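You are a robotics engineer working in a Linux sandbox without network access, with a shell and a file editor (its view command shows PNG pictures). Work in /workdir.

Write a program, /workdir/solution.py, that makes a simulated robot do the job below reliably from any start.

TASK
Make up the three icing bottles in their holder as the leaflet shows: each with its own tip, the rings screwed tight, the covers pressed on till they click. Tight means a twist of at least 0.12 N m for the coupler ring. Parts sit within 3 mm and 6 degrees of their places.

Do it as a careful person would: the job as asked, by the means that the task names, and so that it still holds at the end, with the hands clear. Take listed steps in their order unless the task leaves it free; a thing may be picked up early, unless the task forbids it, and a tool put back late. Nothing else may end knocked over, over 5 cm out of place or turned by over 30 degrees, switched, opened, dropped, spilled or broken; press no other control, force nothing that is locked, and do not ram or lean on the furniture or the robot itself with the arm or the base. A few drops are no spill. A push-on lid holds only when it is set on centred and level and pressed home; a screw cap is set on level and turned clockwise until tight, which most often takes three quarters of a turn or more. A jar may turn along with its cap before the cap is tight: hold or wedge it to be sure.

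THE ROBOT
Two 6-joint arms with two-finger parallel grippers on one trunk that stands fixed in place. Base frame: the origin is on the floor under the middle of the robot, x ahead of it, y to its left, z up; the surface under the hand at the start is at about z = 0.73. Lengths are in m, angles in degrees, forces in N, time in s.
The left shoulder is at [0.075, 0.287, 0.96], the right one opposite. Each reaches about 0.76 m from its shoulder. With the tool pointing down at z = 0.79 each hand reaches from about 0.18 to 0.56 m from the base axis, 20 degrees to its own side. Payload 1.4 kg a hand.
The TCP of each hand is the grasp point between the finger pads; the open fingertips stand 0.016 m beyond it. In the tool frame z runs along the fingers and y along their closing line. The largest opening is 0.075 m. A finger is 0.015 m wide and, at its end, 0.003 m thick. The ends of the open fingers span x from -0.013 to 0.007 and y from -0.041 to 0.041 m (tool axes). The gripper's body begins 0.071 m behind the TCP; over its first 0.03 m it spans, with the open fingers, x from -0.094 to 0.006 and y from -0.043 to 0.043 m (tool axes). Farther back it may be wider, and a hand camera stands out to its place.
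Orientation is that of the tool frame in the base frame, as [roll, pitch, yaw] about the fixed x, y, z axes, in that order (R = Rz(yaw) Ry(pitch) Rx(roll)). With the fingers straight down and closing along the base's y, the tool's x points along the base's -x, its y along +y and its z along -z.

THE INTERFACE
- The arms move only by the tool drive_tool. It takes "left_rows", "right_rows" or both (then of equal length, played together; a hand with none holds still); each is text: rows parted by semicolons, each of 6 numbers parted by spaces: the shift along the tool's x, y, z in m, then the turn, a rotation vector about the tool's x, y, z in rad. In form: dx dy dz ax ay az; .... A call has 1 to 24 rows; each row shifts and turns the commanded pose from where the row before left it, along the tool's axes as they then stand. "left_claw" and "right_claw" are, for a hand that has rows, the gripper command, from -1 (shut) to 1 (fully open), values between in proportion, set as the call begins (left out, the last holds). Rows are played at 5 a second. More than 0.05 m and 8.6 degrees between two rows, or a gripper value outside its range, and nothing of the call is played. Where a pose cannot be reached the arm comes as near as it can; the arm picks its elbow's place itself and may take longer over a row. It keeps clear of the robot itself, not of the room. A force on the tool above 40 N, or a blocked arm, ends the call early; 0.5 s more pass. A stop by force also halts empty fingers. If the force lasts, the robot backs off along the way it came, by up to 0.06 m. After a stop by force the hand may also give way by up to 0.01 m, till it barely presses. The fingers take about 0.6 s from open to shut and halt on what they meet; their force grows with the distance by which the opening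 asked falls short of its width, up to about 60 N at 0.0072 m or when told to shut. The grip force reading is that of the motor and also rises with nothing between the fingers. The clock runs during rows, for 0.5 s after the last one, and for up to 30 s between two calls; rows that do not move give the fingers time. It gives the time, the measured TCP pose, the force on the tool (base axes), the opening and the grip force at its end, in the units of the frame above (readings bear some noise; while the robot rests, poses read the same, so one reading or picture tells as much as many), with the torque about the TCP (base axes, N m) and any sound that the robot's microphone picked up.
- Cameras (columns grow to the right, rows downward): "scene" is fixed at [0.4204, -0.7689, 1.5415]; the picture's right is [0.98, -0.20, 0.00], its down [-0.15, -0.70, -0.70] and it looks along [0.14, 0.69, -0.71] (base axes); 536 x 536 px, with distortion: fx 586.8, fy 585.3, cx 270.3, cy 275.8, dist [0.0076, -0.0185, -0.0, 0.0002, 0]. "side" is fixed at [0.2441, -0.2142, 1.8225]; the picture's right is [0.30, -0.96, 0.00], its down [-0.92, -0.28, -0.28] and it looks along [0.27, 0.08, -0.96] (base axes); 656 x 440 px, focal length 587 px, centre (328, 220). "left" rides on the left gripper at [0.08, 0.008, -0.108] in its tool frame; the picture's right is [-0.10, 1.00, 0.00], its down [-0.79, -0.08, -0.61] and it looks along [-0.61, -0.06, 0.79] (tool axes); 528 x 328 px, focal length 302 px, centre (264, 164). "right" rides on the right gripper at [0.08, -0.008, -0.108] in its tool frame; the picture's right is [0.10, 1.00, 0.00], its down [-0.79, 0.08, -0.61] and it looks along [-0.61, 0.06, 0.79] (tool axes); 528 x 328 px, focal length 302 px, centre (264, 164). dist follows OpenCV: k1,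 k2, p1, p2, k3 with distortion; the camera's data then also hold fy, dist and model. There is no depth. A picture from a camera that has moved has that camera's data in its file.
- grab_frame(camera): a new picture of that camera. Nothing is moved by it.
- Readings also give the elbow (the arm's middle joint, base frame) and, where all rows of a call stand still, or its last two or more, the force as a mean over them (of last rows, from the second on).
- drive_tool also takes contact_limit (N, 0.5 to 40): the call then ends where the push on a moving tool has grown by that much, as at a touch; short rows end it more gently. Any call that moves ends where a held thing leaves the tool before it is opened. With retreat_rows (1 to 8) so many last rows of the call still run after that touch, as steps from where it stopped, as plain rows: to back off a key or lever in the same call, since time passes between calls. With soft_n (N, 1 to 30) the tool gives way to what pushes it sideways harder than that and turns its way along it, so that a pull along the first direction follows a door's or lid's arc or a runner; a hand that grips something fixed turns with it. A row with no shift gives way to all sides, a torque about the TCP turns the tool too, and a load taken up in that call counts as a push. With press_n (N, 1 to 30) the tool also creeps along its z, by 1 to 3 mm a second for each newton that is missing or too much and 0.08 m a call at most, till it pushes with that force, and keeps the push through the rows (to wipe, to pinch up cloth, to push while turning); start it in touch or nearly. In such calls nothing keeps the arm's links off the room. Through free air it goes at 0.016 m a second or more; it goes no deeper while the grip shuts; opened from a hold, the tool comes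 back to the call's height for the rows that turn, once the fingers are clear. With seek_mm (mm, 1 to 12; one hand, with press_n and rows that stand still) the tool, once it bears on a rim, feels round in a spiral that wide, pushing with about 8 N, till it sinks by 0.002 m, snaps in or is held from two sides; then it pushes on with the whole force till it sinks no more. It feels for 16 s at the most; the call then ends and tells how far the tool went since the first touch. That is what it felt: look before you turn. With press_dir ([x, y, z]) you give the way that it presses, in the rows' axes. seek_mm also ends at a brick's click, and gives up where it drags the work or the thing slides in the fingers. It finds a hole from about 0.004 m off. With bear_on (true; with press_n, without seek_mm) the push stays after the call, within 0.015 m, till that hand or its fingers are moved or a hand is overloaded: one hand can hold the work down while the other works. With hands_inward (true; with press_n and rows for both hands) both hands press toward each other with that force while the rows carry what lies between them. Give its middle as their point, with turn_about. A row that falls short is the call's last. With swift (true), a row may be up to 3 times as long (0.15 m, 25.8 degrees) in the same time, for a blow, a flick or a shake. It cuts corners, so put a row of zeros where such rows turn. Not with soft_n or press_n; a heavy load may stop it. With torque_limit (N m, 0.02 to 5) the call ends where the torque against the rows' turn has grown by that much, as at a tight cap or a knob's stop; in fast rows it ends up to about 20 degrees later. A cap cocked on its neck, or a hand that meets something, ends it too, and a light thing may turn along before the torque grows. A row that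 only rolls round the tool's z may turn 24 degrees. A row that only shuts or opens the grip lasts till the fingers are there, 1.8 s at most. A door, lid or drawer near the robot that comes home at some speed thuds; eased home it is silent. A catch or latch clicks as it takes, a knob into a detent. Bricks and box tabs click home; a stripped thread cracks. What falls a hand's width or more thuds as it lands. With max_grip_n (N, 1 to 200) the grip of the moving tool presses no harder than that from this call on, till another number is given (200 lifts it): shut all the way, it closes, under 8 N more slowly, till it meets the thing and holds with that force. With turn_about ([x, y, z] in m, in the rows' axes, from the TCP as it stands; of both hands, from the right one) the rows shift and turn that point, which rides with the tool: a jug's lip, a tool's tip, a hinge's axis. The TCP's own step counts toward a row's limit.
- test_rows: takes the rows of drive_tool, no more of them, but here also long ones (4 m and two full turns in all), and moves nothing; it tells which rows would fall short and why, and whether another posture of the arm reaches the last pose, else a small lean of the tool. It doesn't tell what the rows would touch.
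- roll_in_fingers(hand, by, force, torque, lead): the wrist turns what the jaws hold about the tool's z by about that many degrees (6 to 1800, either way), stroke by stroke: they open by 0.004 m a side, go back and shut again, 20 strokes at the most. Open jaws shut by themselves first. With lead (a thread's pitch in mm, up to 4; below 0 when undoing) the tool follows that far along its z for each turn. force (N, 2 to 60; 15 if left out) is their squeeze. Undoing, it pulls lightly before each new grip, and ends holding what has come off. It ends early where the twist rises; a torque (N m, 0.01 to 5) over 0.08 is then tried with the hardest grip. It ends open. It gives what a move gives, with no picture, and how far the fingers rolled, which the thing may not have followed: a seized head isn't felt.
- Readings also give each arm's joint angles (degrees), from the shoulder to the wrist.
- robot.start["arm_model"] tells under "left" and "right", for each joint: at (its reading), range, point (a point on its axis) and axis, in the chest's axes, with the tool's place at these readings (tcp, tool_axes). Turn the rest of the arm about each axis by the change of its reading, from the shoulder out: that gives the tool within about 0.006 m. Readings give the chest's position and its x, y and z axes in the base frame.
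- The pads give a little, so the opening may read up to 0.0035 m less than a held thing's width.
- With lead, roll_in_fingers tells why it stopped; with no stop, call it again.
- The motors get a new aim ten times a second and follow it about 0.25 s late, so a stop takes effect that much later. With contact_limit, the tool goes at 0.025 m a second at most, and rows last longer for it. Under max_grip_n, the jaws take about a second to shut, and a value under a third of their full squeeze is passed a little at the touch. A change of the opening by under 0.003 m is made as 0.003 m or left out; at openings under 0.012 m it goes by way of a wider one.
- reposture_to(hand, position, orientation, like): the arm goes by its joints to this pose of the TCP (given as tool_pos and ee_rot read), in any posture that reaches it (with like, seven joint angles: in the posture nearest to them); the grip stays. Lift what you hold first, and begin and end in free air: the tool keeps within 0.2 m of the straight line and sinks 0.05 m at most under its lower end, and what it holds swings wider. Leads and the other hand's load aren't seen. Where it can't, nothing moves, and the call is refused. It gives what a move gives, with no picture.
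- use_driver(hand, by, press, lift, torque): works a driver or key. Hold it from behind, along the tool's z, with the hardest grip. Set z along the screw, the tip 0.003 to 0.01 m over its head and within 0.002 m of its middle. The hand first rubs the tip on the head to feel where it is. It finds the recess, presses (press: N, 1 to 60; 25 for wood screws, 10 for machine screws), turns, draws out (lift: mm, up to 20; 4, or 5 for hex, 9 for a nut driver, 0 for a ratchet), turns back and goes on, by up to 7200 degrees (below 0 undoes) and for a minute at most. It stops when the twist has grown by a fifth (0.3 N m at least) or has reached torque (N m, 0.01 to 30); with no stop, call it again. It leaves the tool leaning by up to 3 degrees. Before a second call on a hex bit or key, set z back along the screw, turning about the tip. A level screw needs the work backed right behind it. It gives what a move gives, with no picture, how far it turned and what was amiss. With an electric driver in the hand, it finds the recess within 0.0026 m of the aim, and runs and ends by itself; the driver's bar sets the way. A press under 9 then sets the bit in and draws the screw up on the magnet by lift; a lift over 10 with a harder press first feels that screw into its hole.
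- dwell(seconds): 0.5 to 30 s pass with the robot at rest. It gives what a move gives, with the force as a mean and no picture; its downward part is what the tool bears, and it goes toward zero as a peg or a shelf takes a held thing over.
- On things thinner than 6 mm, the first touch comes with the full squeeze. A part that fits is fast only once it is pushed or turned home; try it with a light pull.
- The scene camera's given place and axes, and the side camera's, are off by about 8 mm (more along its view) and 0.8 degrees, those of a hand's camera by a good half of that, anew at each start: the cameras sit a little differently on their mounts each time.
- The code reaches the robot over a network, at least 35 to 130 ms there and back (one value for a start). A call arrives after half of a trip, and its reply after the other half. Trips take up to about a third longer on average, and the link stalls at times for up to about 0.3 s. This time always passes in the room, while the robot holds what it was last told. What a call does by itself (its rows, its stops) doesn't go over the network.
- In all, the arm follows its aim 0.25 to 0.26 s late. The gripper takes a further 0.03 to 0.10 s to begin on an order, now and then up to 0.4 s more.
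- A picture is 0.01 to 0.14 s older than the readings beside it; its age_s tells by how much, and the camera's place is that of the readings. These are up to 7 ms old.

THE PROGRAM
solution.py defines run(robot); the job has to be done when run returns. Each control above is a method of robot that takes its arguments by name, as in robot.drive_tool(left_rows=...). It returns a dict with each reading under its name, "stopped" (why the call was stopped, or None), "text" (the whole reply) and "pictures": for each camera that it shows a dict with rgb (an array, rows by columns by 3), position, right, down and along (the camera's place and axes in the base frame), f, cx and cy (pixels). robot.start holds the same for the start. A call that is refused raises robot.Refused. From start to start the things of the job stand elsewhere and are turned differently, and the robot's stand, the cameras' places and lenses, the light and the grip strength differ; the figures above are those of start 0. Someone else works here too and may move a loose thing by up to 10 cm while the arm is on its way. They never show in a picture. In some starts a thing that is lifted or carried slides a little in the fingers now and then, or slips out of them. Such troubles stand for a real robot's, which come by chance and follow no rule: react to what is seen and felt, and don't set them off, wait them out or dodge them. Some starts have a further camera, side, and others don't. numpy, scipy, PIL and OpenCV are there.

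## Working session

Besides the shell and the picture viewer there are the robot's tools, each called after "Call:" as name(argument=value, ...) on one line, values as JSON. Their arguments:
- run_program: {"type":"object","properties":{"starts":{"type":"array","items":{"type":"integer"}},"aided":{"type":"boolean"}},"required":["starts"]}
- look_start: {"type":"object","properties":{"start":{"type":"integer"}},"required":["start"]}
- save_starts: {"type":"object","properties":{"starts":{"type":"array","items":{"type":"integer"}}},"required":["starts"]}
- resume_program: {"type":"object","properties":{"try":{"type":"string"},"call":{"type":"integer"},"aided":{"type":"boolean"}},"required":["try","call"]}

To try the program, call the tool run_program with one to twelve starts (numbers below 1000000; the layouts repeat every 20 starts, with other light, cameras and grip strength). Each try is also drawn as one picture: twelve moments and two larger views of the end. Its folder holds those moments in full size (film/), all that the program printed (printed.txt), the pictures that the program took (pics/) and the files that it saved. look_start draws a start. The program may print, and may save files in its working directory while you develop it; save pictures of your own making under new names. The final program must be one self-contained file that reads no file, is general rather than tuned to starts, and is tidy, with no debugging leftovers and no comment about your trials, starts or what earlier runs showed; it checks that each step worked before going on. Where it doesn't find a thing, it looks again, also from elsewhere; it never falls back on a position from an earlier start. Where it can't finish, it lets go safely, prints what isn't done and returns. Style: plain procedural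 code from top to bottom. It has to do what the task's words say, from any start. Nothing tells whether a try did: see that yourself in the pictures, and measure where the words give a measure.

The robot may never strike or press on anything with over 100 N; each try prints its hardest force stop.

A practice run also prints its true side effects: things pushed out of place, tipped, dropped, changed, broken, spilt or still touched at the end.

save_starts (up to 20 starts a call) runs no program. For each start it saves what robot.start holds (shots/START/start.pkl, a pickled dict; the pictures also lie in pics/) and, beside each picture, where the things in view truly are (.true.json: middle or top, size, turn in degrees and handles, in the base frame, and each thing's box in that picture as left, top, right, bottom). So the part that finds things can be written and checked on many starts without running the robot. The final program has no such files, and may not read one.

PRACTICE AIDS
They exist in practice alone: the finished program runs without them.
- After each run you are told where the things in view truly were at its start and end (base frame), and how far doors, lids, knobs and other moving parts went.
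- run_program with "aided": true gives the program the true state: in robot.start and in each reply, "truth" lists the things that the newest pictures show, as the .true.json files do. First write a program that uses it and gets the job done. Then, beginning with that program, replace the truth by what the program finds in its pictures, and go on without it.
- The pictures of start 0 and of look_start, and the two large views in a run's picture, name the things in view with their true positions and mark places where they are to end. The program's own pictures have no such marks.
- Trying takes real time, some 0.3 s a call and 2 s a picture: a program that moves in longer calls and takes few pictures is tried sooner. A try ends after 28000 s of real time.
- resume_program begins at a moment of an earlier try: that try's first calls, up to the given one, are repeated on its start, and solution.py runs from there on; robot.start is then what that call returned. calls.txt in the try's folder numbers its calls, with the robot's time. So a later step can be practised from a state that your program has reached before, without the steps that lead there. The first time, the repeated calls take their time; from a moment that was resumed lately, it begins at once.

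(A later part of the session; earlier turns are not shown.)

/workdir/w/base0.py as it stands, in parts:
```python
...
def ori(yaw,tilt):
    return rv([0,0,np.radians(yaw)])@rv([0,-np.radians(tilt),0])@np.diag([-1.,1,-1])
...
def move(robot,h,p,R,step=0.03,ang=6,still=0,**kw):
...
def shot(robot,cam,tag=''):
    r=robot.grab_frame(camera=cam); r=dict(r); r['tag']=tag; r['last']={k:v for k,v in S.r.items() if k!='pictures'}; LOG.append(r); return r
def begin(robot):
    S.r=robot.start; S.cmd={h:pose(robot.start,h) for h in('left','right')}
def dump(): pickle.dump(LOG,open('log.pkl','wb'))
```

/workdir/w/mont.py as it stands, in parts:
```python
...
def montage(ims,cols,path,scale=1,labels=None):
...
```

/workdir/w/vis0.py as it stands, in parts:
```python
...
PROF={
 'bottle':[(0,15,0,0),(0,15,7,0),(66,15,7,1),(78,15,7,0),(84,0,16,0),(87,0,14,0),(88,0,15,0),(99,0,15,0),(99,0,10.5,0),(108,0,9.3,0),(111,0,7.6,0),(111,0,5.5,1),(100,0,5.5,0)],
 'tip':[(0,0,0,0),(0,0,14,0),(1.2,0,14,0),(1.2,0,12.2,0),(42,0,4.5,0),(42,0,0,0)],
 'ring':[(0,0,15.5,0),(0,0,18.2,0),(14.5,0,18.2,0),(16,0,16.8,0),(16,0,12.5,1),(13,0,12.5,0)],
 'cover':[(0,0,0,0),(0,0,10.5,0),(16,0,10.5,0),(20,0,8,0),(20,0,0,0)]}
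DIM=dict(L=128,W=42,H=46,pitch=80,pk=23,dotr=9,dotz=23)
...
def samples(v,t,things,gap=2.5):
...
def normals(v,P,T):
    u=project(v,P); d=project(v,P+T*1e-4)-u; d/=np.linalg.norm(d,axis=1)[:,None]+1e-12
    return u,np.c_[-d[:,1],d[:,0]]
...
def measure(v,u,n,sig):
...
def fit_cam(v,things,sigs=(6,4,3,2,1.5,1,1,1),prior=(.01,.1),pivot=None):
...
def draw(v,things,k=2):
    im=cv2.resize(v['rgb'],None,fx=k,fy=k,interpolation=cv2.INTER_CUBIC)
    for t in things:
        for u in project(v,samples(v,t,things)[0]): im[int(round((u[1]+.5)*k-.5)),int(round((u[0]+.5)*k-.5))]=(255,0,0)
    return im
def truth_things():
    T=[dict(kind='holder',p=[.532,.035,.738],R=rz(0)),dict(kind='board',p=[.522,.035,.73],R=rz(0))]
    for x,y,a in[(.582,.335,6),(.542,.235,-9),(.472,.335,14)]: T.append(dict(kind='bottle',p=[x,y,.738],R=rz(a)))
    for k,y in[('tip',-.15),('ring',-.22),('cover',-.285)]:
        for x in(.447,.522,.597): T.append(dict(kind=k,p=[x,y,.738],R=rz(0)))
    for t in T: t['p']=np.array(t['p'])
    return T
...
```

View /workdir/w/m.png

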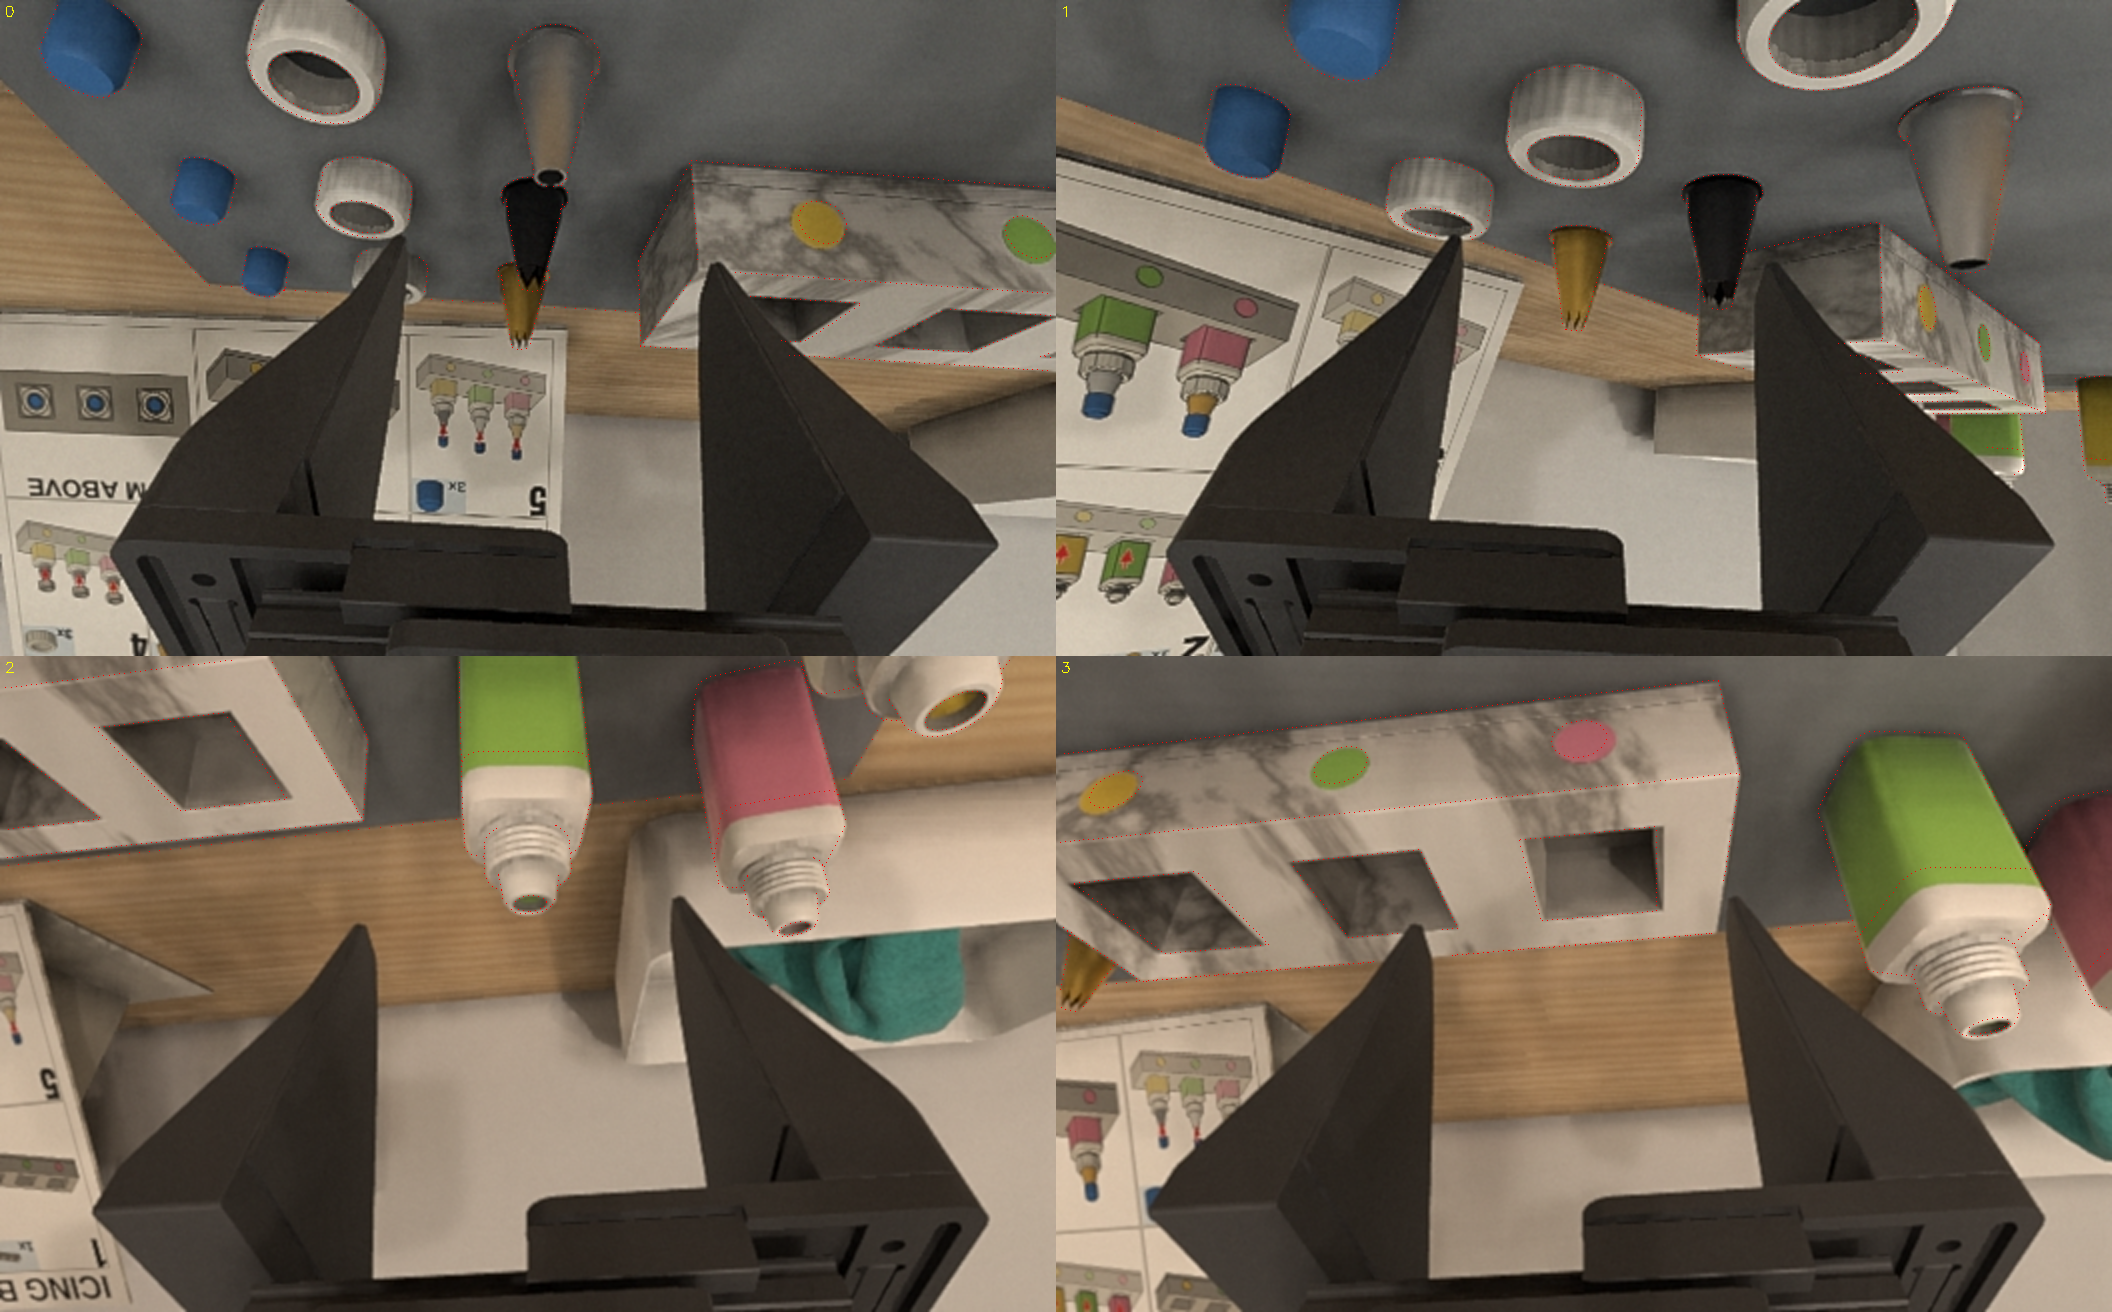

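```bash
cd /workdir; cat > w/t2.py <<'E'
import sys,time; sys.path.insert(0,'w')
import vis0
from vis0 import *; from mont import *
VS=pickle.load(open('w/vs.pkl','rb')); T=truth_things()
DIM['dotr']=10
P={'bottle':dict(f=15,r=7,zc=72,zs=79,zs2=84,rs2=16,rn=15,zn=99,r0=10.5,r1=9.3,z1=108,r2=7.6,rh=5.5),
   'tip':dict(rf=14,hf=1.2,r0=12.2,r1=4.5),'ring':dict(r=18.2,zc=14.5,rt=16.8,ri=12.5),'cover':dict(r=10.5,zc=16,rt=8),'holder':DIM}
def setp():
    b=P['bottle']; PROF['bottle']=[(0,b['f'],0,0),(0,b['f'],22-b['f'],0),(b['zc'],b['f'],22-b['f'],1),(b['zs'],b['f'],22-b['f'],0),(b['zs2'],0,b['rs2'],0),(b['zs2']+.1,0,b['rn'],0),(b['zn'],0,b['rn'],0),(b['zn'],0,b['r0'],0),(b['z1'],0,b['r1'],0),(111,0,b['r2'],0),(111,0,b['rh'],1),(100,0,b['rh'],0)]
    b=P['tip']; PROF['tip']=[(0,0,0,0),(0,0,b['rf'],0),(b['hf'],0,b['rf'],0),(b['hf'],0,b['r0'],0),(42,0,b['r1'],0),(42,0,0,0)]
    b=P['ring']; PROF['ring']=[(0,0,15.5,0),(0,0,b['r'],0),(b['zc'],0,b['r'],0),(16,0,b['rt'],0),(16,0,b['ri'],1),(13,0,b['ri'],0)]
    b=P['cover']; PROF['cover']=[(0,0,0,0),(0,0,b['r'],0),(b['zc'],0,b['r'],0),(20,0,b['rt'],0),(20,0,0,0)]
def score(kind):
    s=0;N=0
    for v in VS:
        for t in T:
            if t['kind']!=kind or np.linalg.norm(t['p']-v['p'])>(.24 if kind!='holder' else .35): continue
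            Pp,Tt=samples(v,t,T,1.5)
            if len(Pp)==0: continue
            u,n=normals(v,Pp,Tt); e,w=measure(v,u,n,1.5); s+=(w*np.exp(-e**2/2/.8**2)).sum(); N+=len(e)
    return s/N
setp()
for it in range(3):
    for v in VS: fit_cam(v,T,(1.5,1,1))
    for kind in P:
        for k in P[kind]:
            if k=='r' and kind=='bottle': continue
            x0=P[kind][k]; ds=np.array([-1.2,-.6,-.3,0,.3,.6,1.2])*(1 if it==0 else .4)*(2 if k[0]=='z' or k=='f' else 1); sc=[]
            for d in ds: P[kind][k]=x0+d; setp(); sc.append(score(kind))
            P[kind][k]=round(float(x0+ds[np.argmax(sc)]),2); setp()
        print(kind,P[kind],round(score(kind),3),flush=True)
pickle.dump(VS,open('w/vs2.pkl','wb'))
def crop(i,x,y,s=60,k=5): return np.pad(draw(VS[i],T,k),((500,500),(500,500),(0,0)))[(y+100-s)*k:(y+100+s)*k,(x+100-s)*k:(x+100+s)*k][::-1,::-1]
montage([crop(16,258,105),crop(21,455,145),crop(9,260,62),crop(9,450,90),crop(6,388,105),crop(7,275,88)],3,'w/m.png',1)
E
time python3 w/t2.py
```

```text
Traceback (most recent call last):
  File "/workdir/w/t2.py", line 29, in <module>
    for d in ds: P[kind][k]=x0+d; setp(); sc.append(score(kind))
                                                    ~~~~~^^^^^^
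  File "/workdir/w/t2.py", line 21, in score
    return s/N
           ~^~
ZeroDivisionError: division by zero

real	0m1.382s
user	0m1.465s
sys	0m0.115s
```

View /workdir/w/m.png

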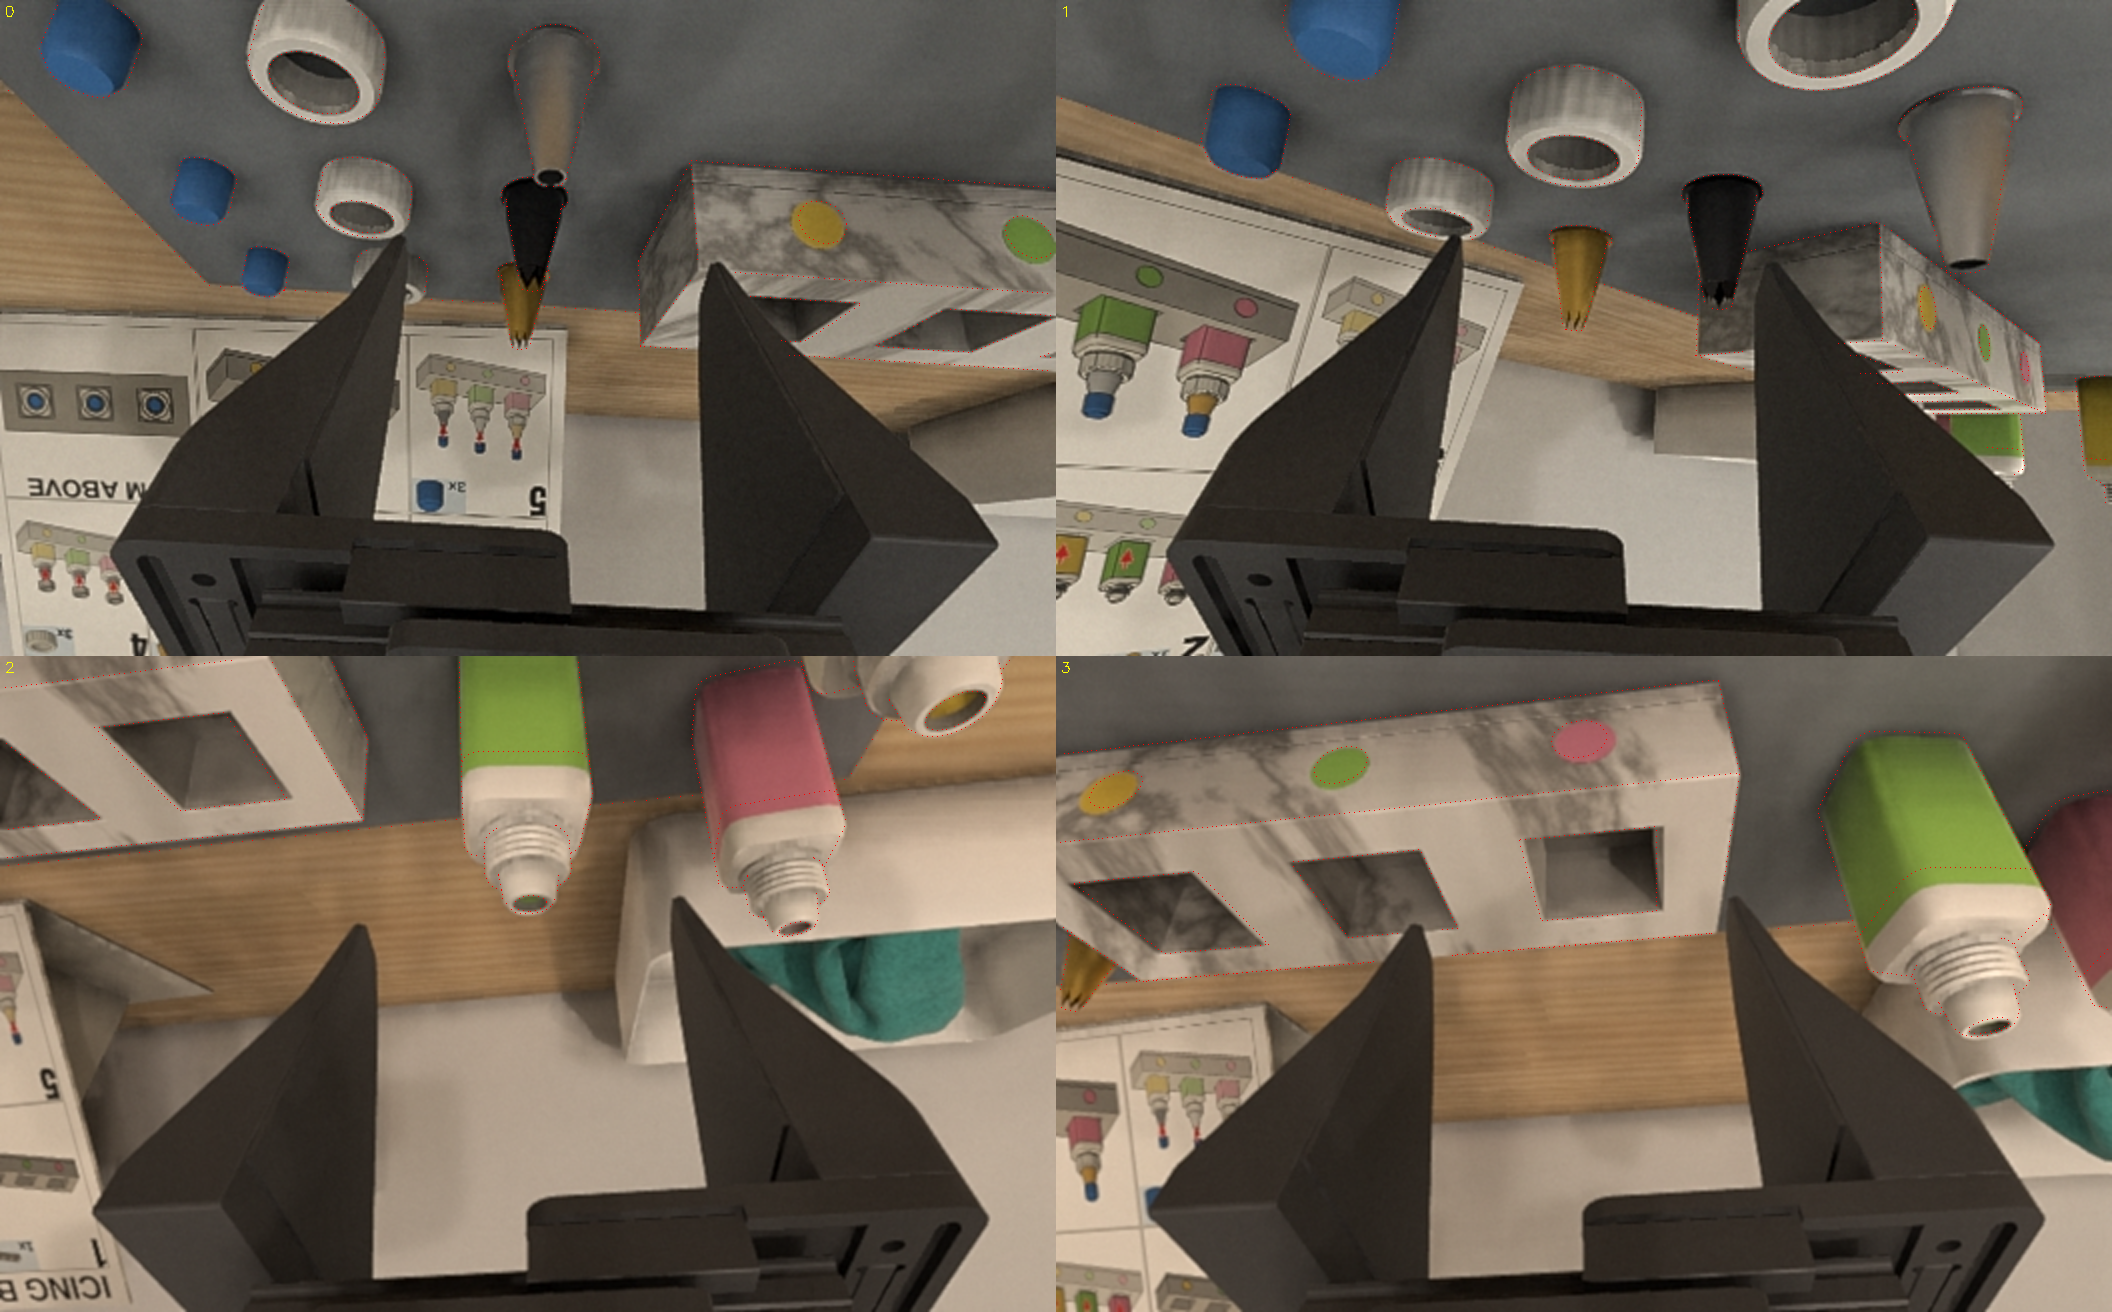

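```bash
cd /workdir; sed -i "s/(.24 if kind!='holder' else .35)/(.25 if kind not in('holder','bottle') else .33)/" w/t2.py; time python3 w/t2.py
```

```text
bottle {'f': 14.4, 'r': 7, 'zc': 72.0, 'zs': 79.6, 'zs2': 86.4, 'rs2': 17.2, 'rn': 14.4, 'zn': 99.0, 'r0': 10.2, 'r1': 9.3, 'z1': 108.0, 'r2': 7.9, 'rh': 5.8} 0.647
tip {'rf': 14.3, 'hf': 2.4, 'r0': 13.4, 'r1': 3.9} 0.558
ring {'r': 18.8, 'zc': 13.3, 'rt': 17.1, 'ri': 12.8} 0.769
cover {'r': 10.2, 'zc': 16.0, 'rt': 7.7} 0.676
holder {'L': 128.0, 'W': 41.7, 'H': 46.0, 'pitch': 81.2, 'pk': 23.0, 'dotr': 9.7, 'dotz': 24.2} 0.601
bottle {'f': 13.92, 'r': 7, 'zc': 72.0, 'zs': 79.84, 'zs2': 86.88, 'rs2': 17.44, 'rn': 14.4, 'zn': 99.48, 'r0': 10.2, 'r1': 9.3, 'z1': 108.0, 'r2': 7.9, 'rh': 5.68} 0.69
tip {'rf': 14.18, 'hf': 2.16, 'r0': 13.64, 'r1': 3.78} 0.6
ring {'r': 18.8, 'zc': 13.3, 'rt': 17.22, 'ri': 12.8} 0.875
cover {'r': 10.08, 'zc': 16.0, 'rt': 7.46} 0.801
holder {'L': 127.88, 'W': 41.7, 'H': 45.88, 'pitch': 81.68, 'pk': 23.12, 'dotr': 9.94, 'dotz': 24.44} 0.652
bottle {'f': 13.68, 'r': 7, 'zc': 72.0, 'zs': 79.84, 'zs2': 87.84, 'rs2': 17.2, 'rn': 14.4, 'zn': 99.48, 'r0': 10.08, 'r1': 9.18, 'z1': 108.96, 'r2': 7.9, 'rh': 5.68} 0.698
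tip {'rf': 14.18, 'hf': 1.68, 'r0': 13.88, 'r1': 3.78} 0.614
ring {'r': 18.8, 'zc': 13.06, 'rt': 17.22, 'ri': 12.8} 0.882
cover {'r': 10.08, 'zc': 16.0, 'rt': 7.46} 0.802
holder {'L': 127.76, 'W': 41.7, 'H': 45.76, 'pitch': 81.92, 'pk': 23.24, 'dotr': 9.94, 'dotz': 24.2} 0.671
real	0m28.231s
user	0m25.726s
sys	0m2.623s
```

View /workdir/w/m.png

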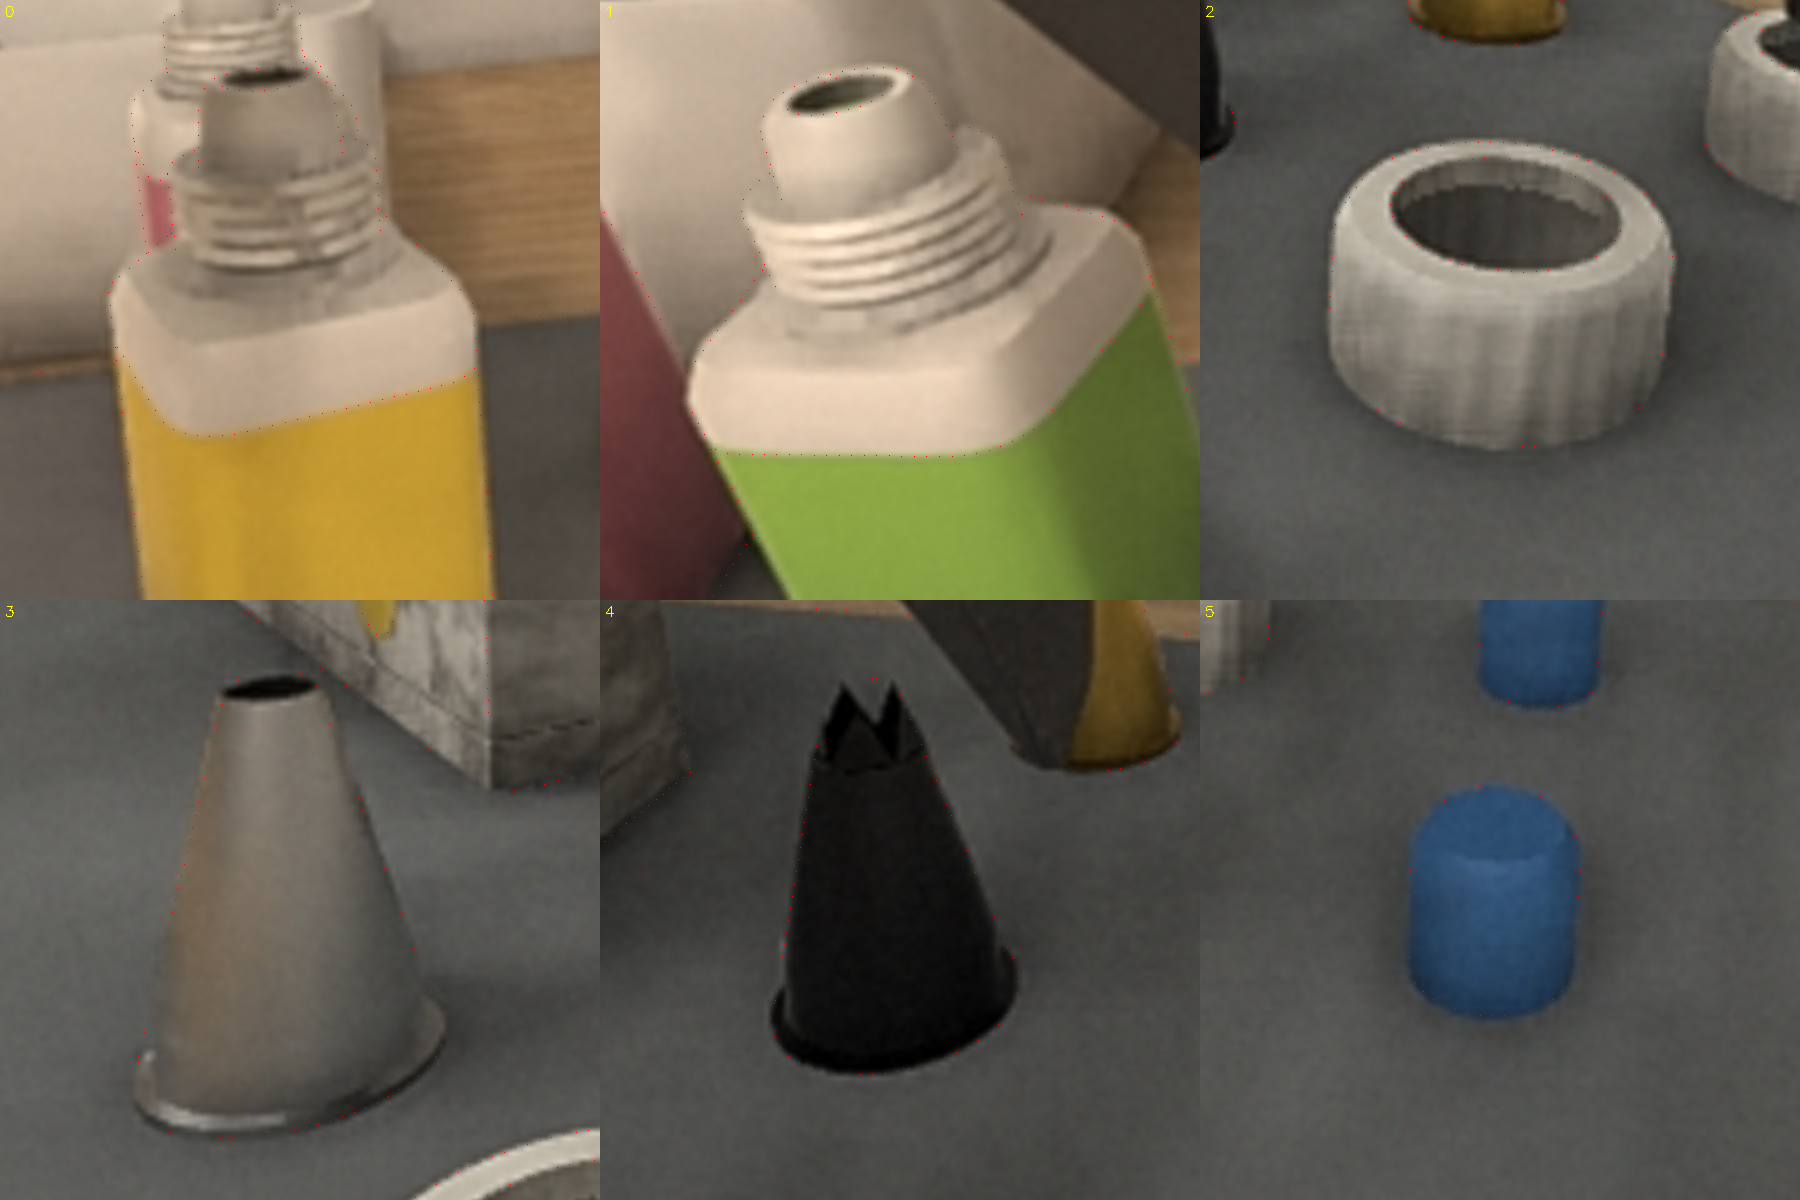

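```bash
cd /workdir; cat w/base0.py > solution.py; cat >> solution.py <<'E'
def run(robot):
    begin(robot)
    move(robot,'left',[.28,.33,.97],ori(0,0))
    for h,p in (('right',[.25,-.25,.84]),('left',[.25,.25,.84])):
        move(robot,h,np.array(p)+[0,0,.08],ori(0,0)); move(robot,h,p,ori(0,-10))
        for c in (-1,-.5,0,.5,1):
            move(robot,h,p,ori(0,-10),still=5,**{h+'_claw':c}); shot(robot,h,'finger')
        move(robot,h,np.array(p)+[0,0,.1],ori(0,0))
    for p,y,t in [([.42,-.22,.90],0,0),([.44,-.22,.80],0,30),([.52,-.22,.80],0,30),([.59,-.22,.80],-10,35),([.52,-.2,.86],0,30),([.53,-.045,.85],-20,25),([.53,-.045,.85],10,25),([.53,-.045,.85],40,25),([.53,-.045,.85],70,25),([.53,-.045,.85],40,25),([.53,-.045,.85],10,25),([.53,.035,.85],30,35),([.52,.11,.86],40,45),([.48,0,.92],20,20),([.42,-.1,.95],20,0)]:
        move(robot,'right',p,ori(y,t)); shot(robot,'right')
    move(robot,'right',[.28,-.33,.97],ori(0,0))
    for p,y,t in [([.42,.25,.97],0,0),([.46,.33,.89],10,25),([.54,.24,.89],-10,25),([.5,.115,.92],0,25),([.53,.115,.85],20,20),([.53,.115,.85],-10,20),([.53,.115,.85],-40,20),([.53,.035,.85],-70,25),([.53,.035,.85],-40,25),([.53,.035,.85],-10,25),([.53,.035,.85],20,25),([.53,.035,.85],-10,25),([.53,-.045,.86],-10,35),([.48,0,.92],-20,20),([.42,.1,.95],-20,0)]:
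        move(robot,'left',p,ori(y,t)); shot(robot,'left')
    dump()
E
```

```text
(no output)
```

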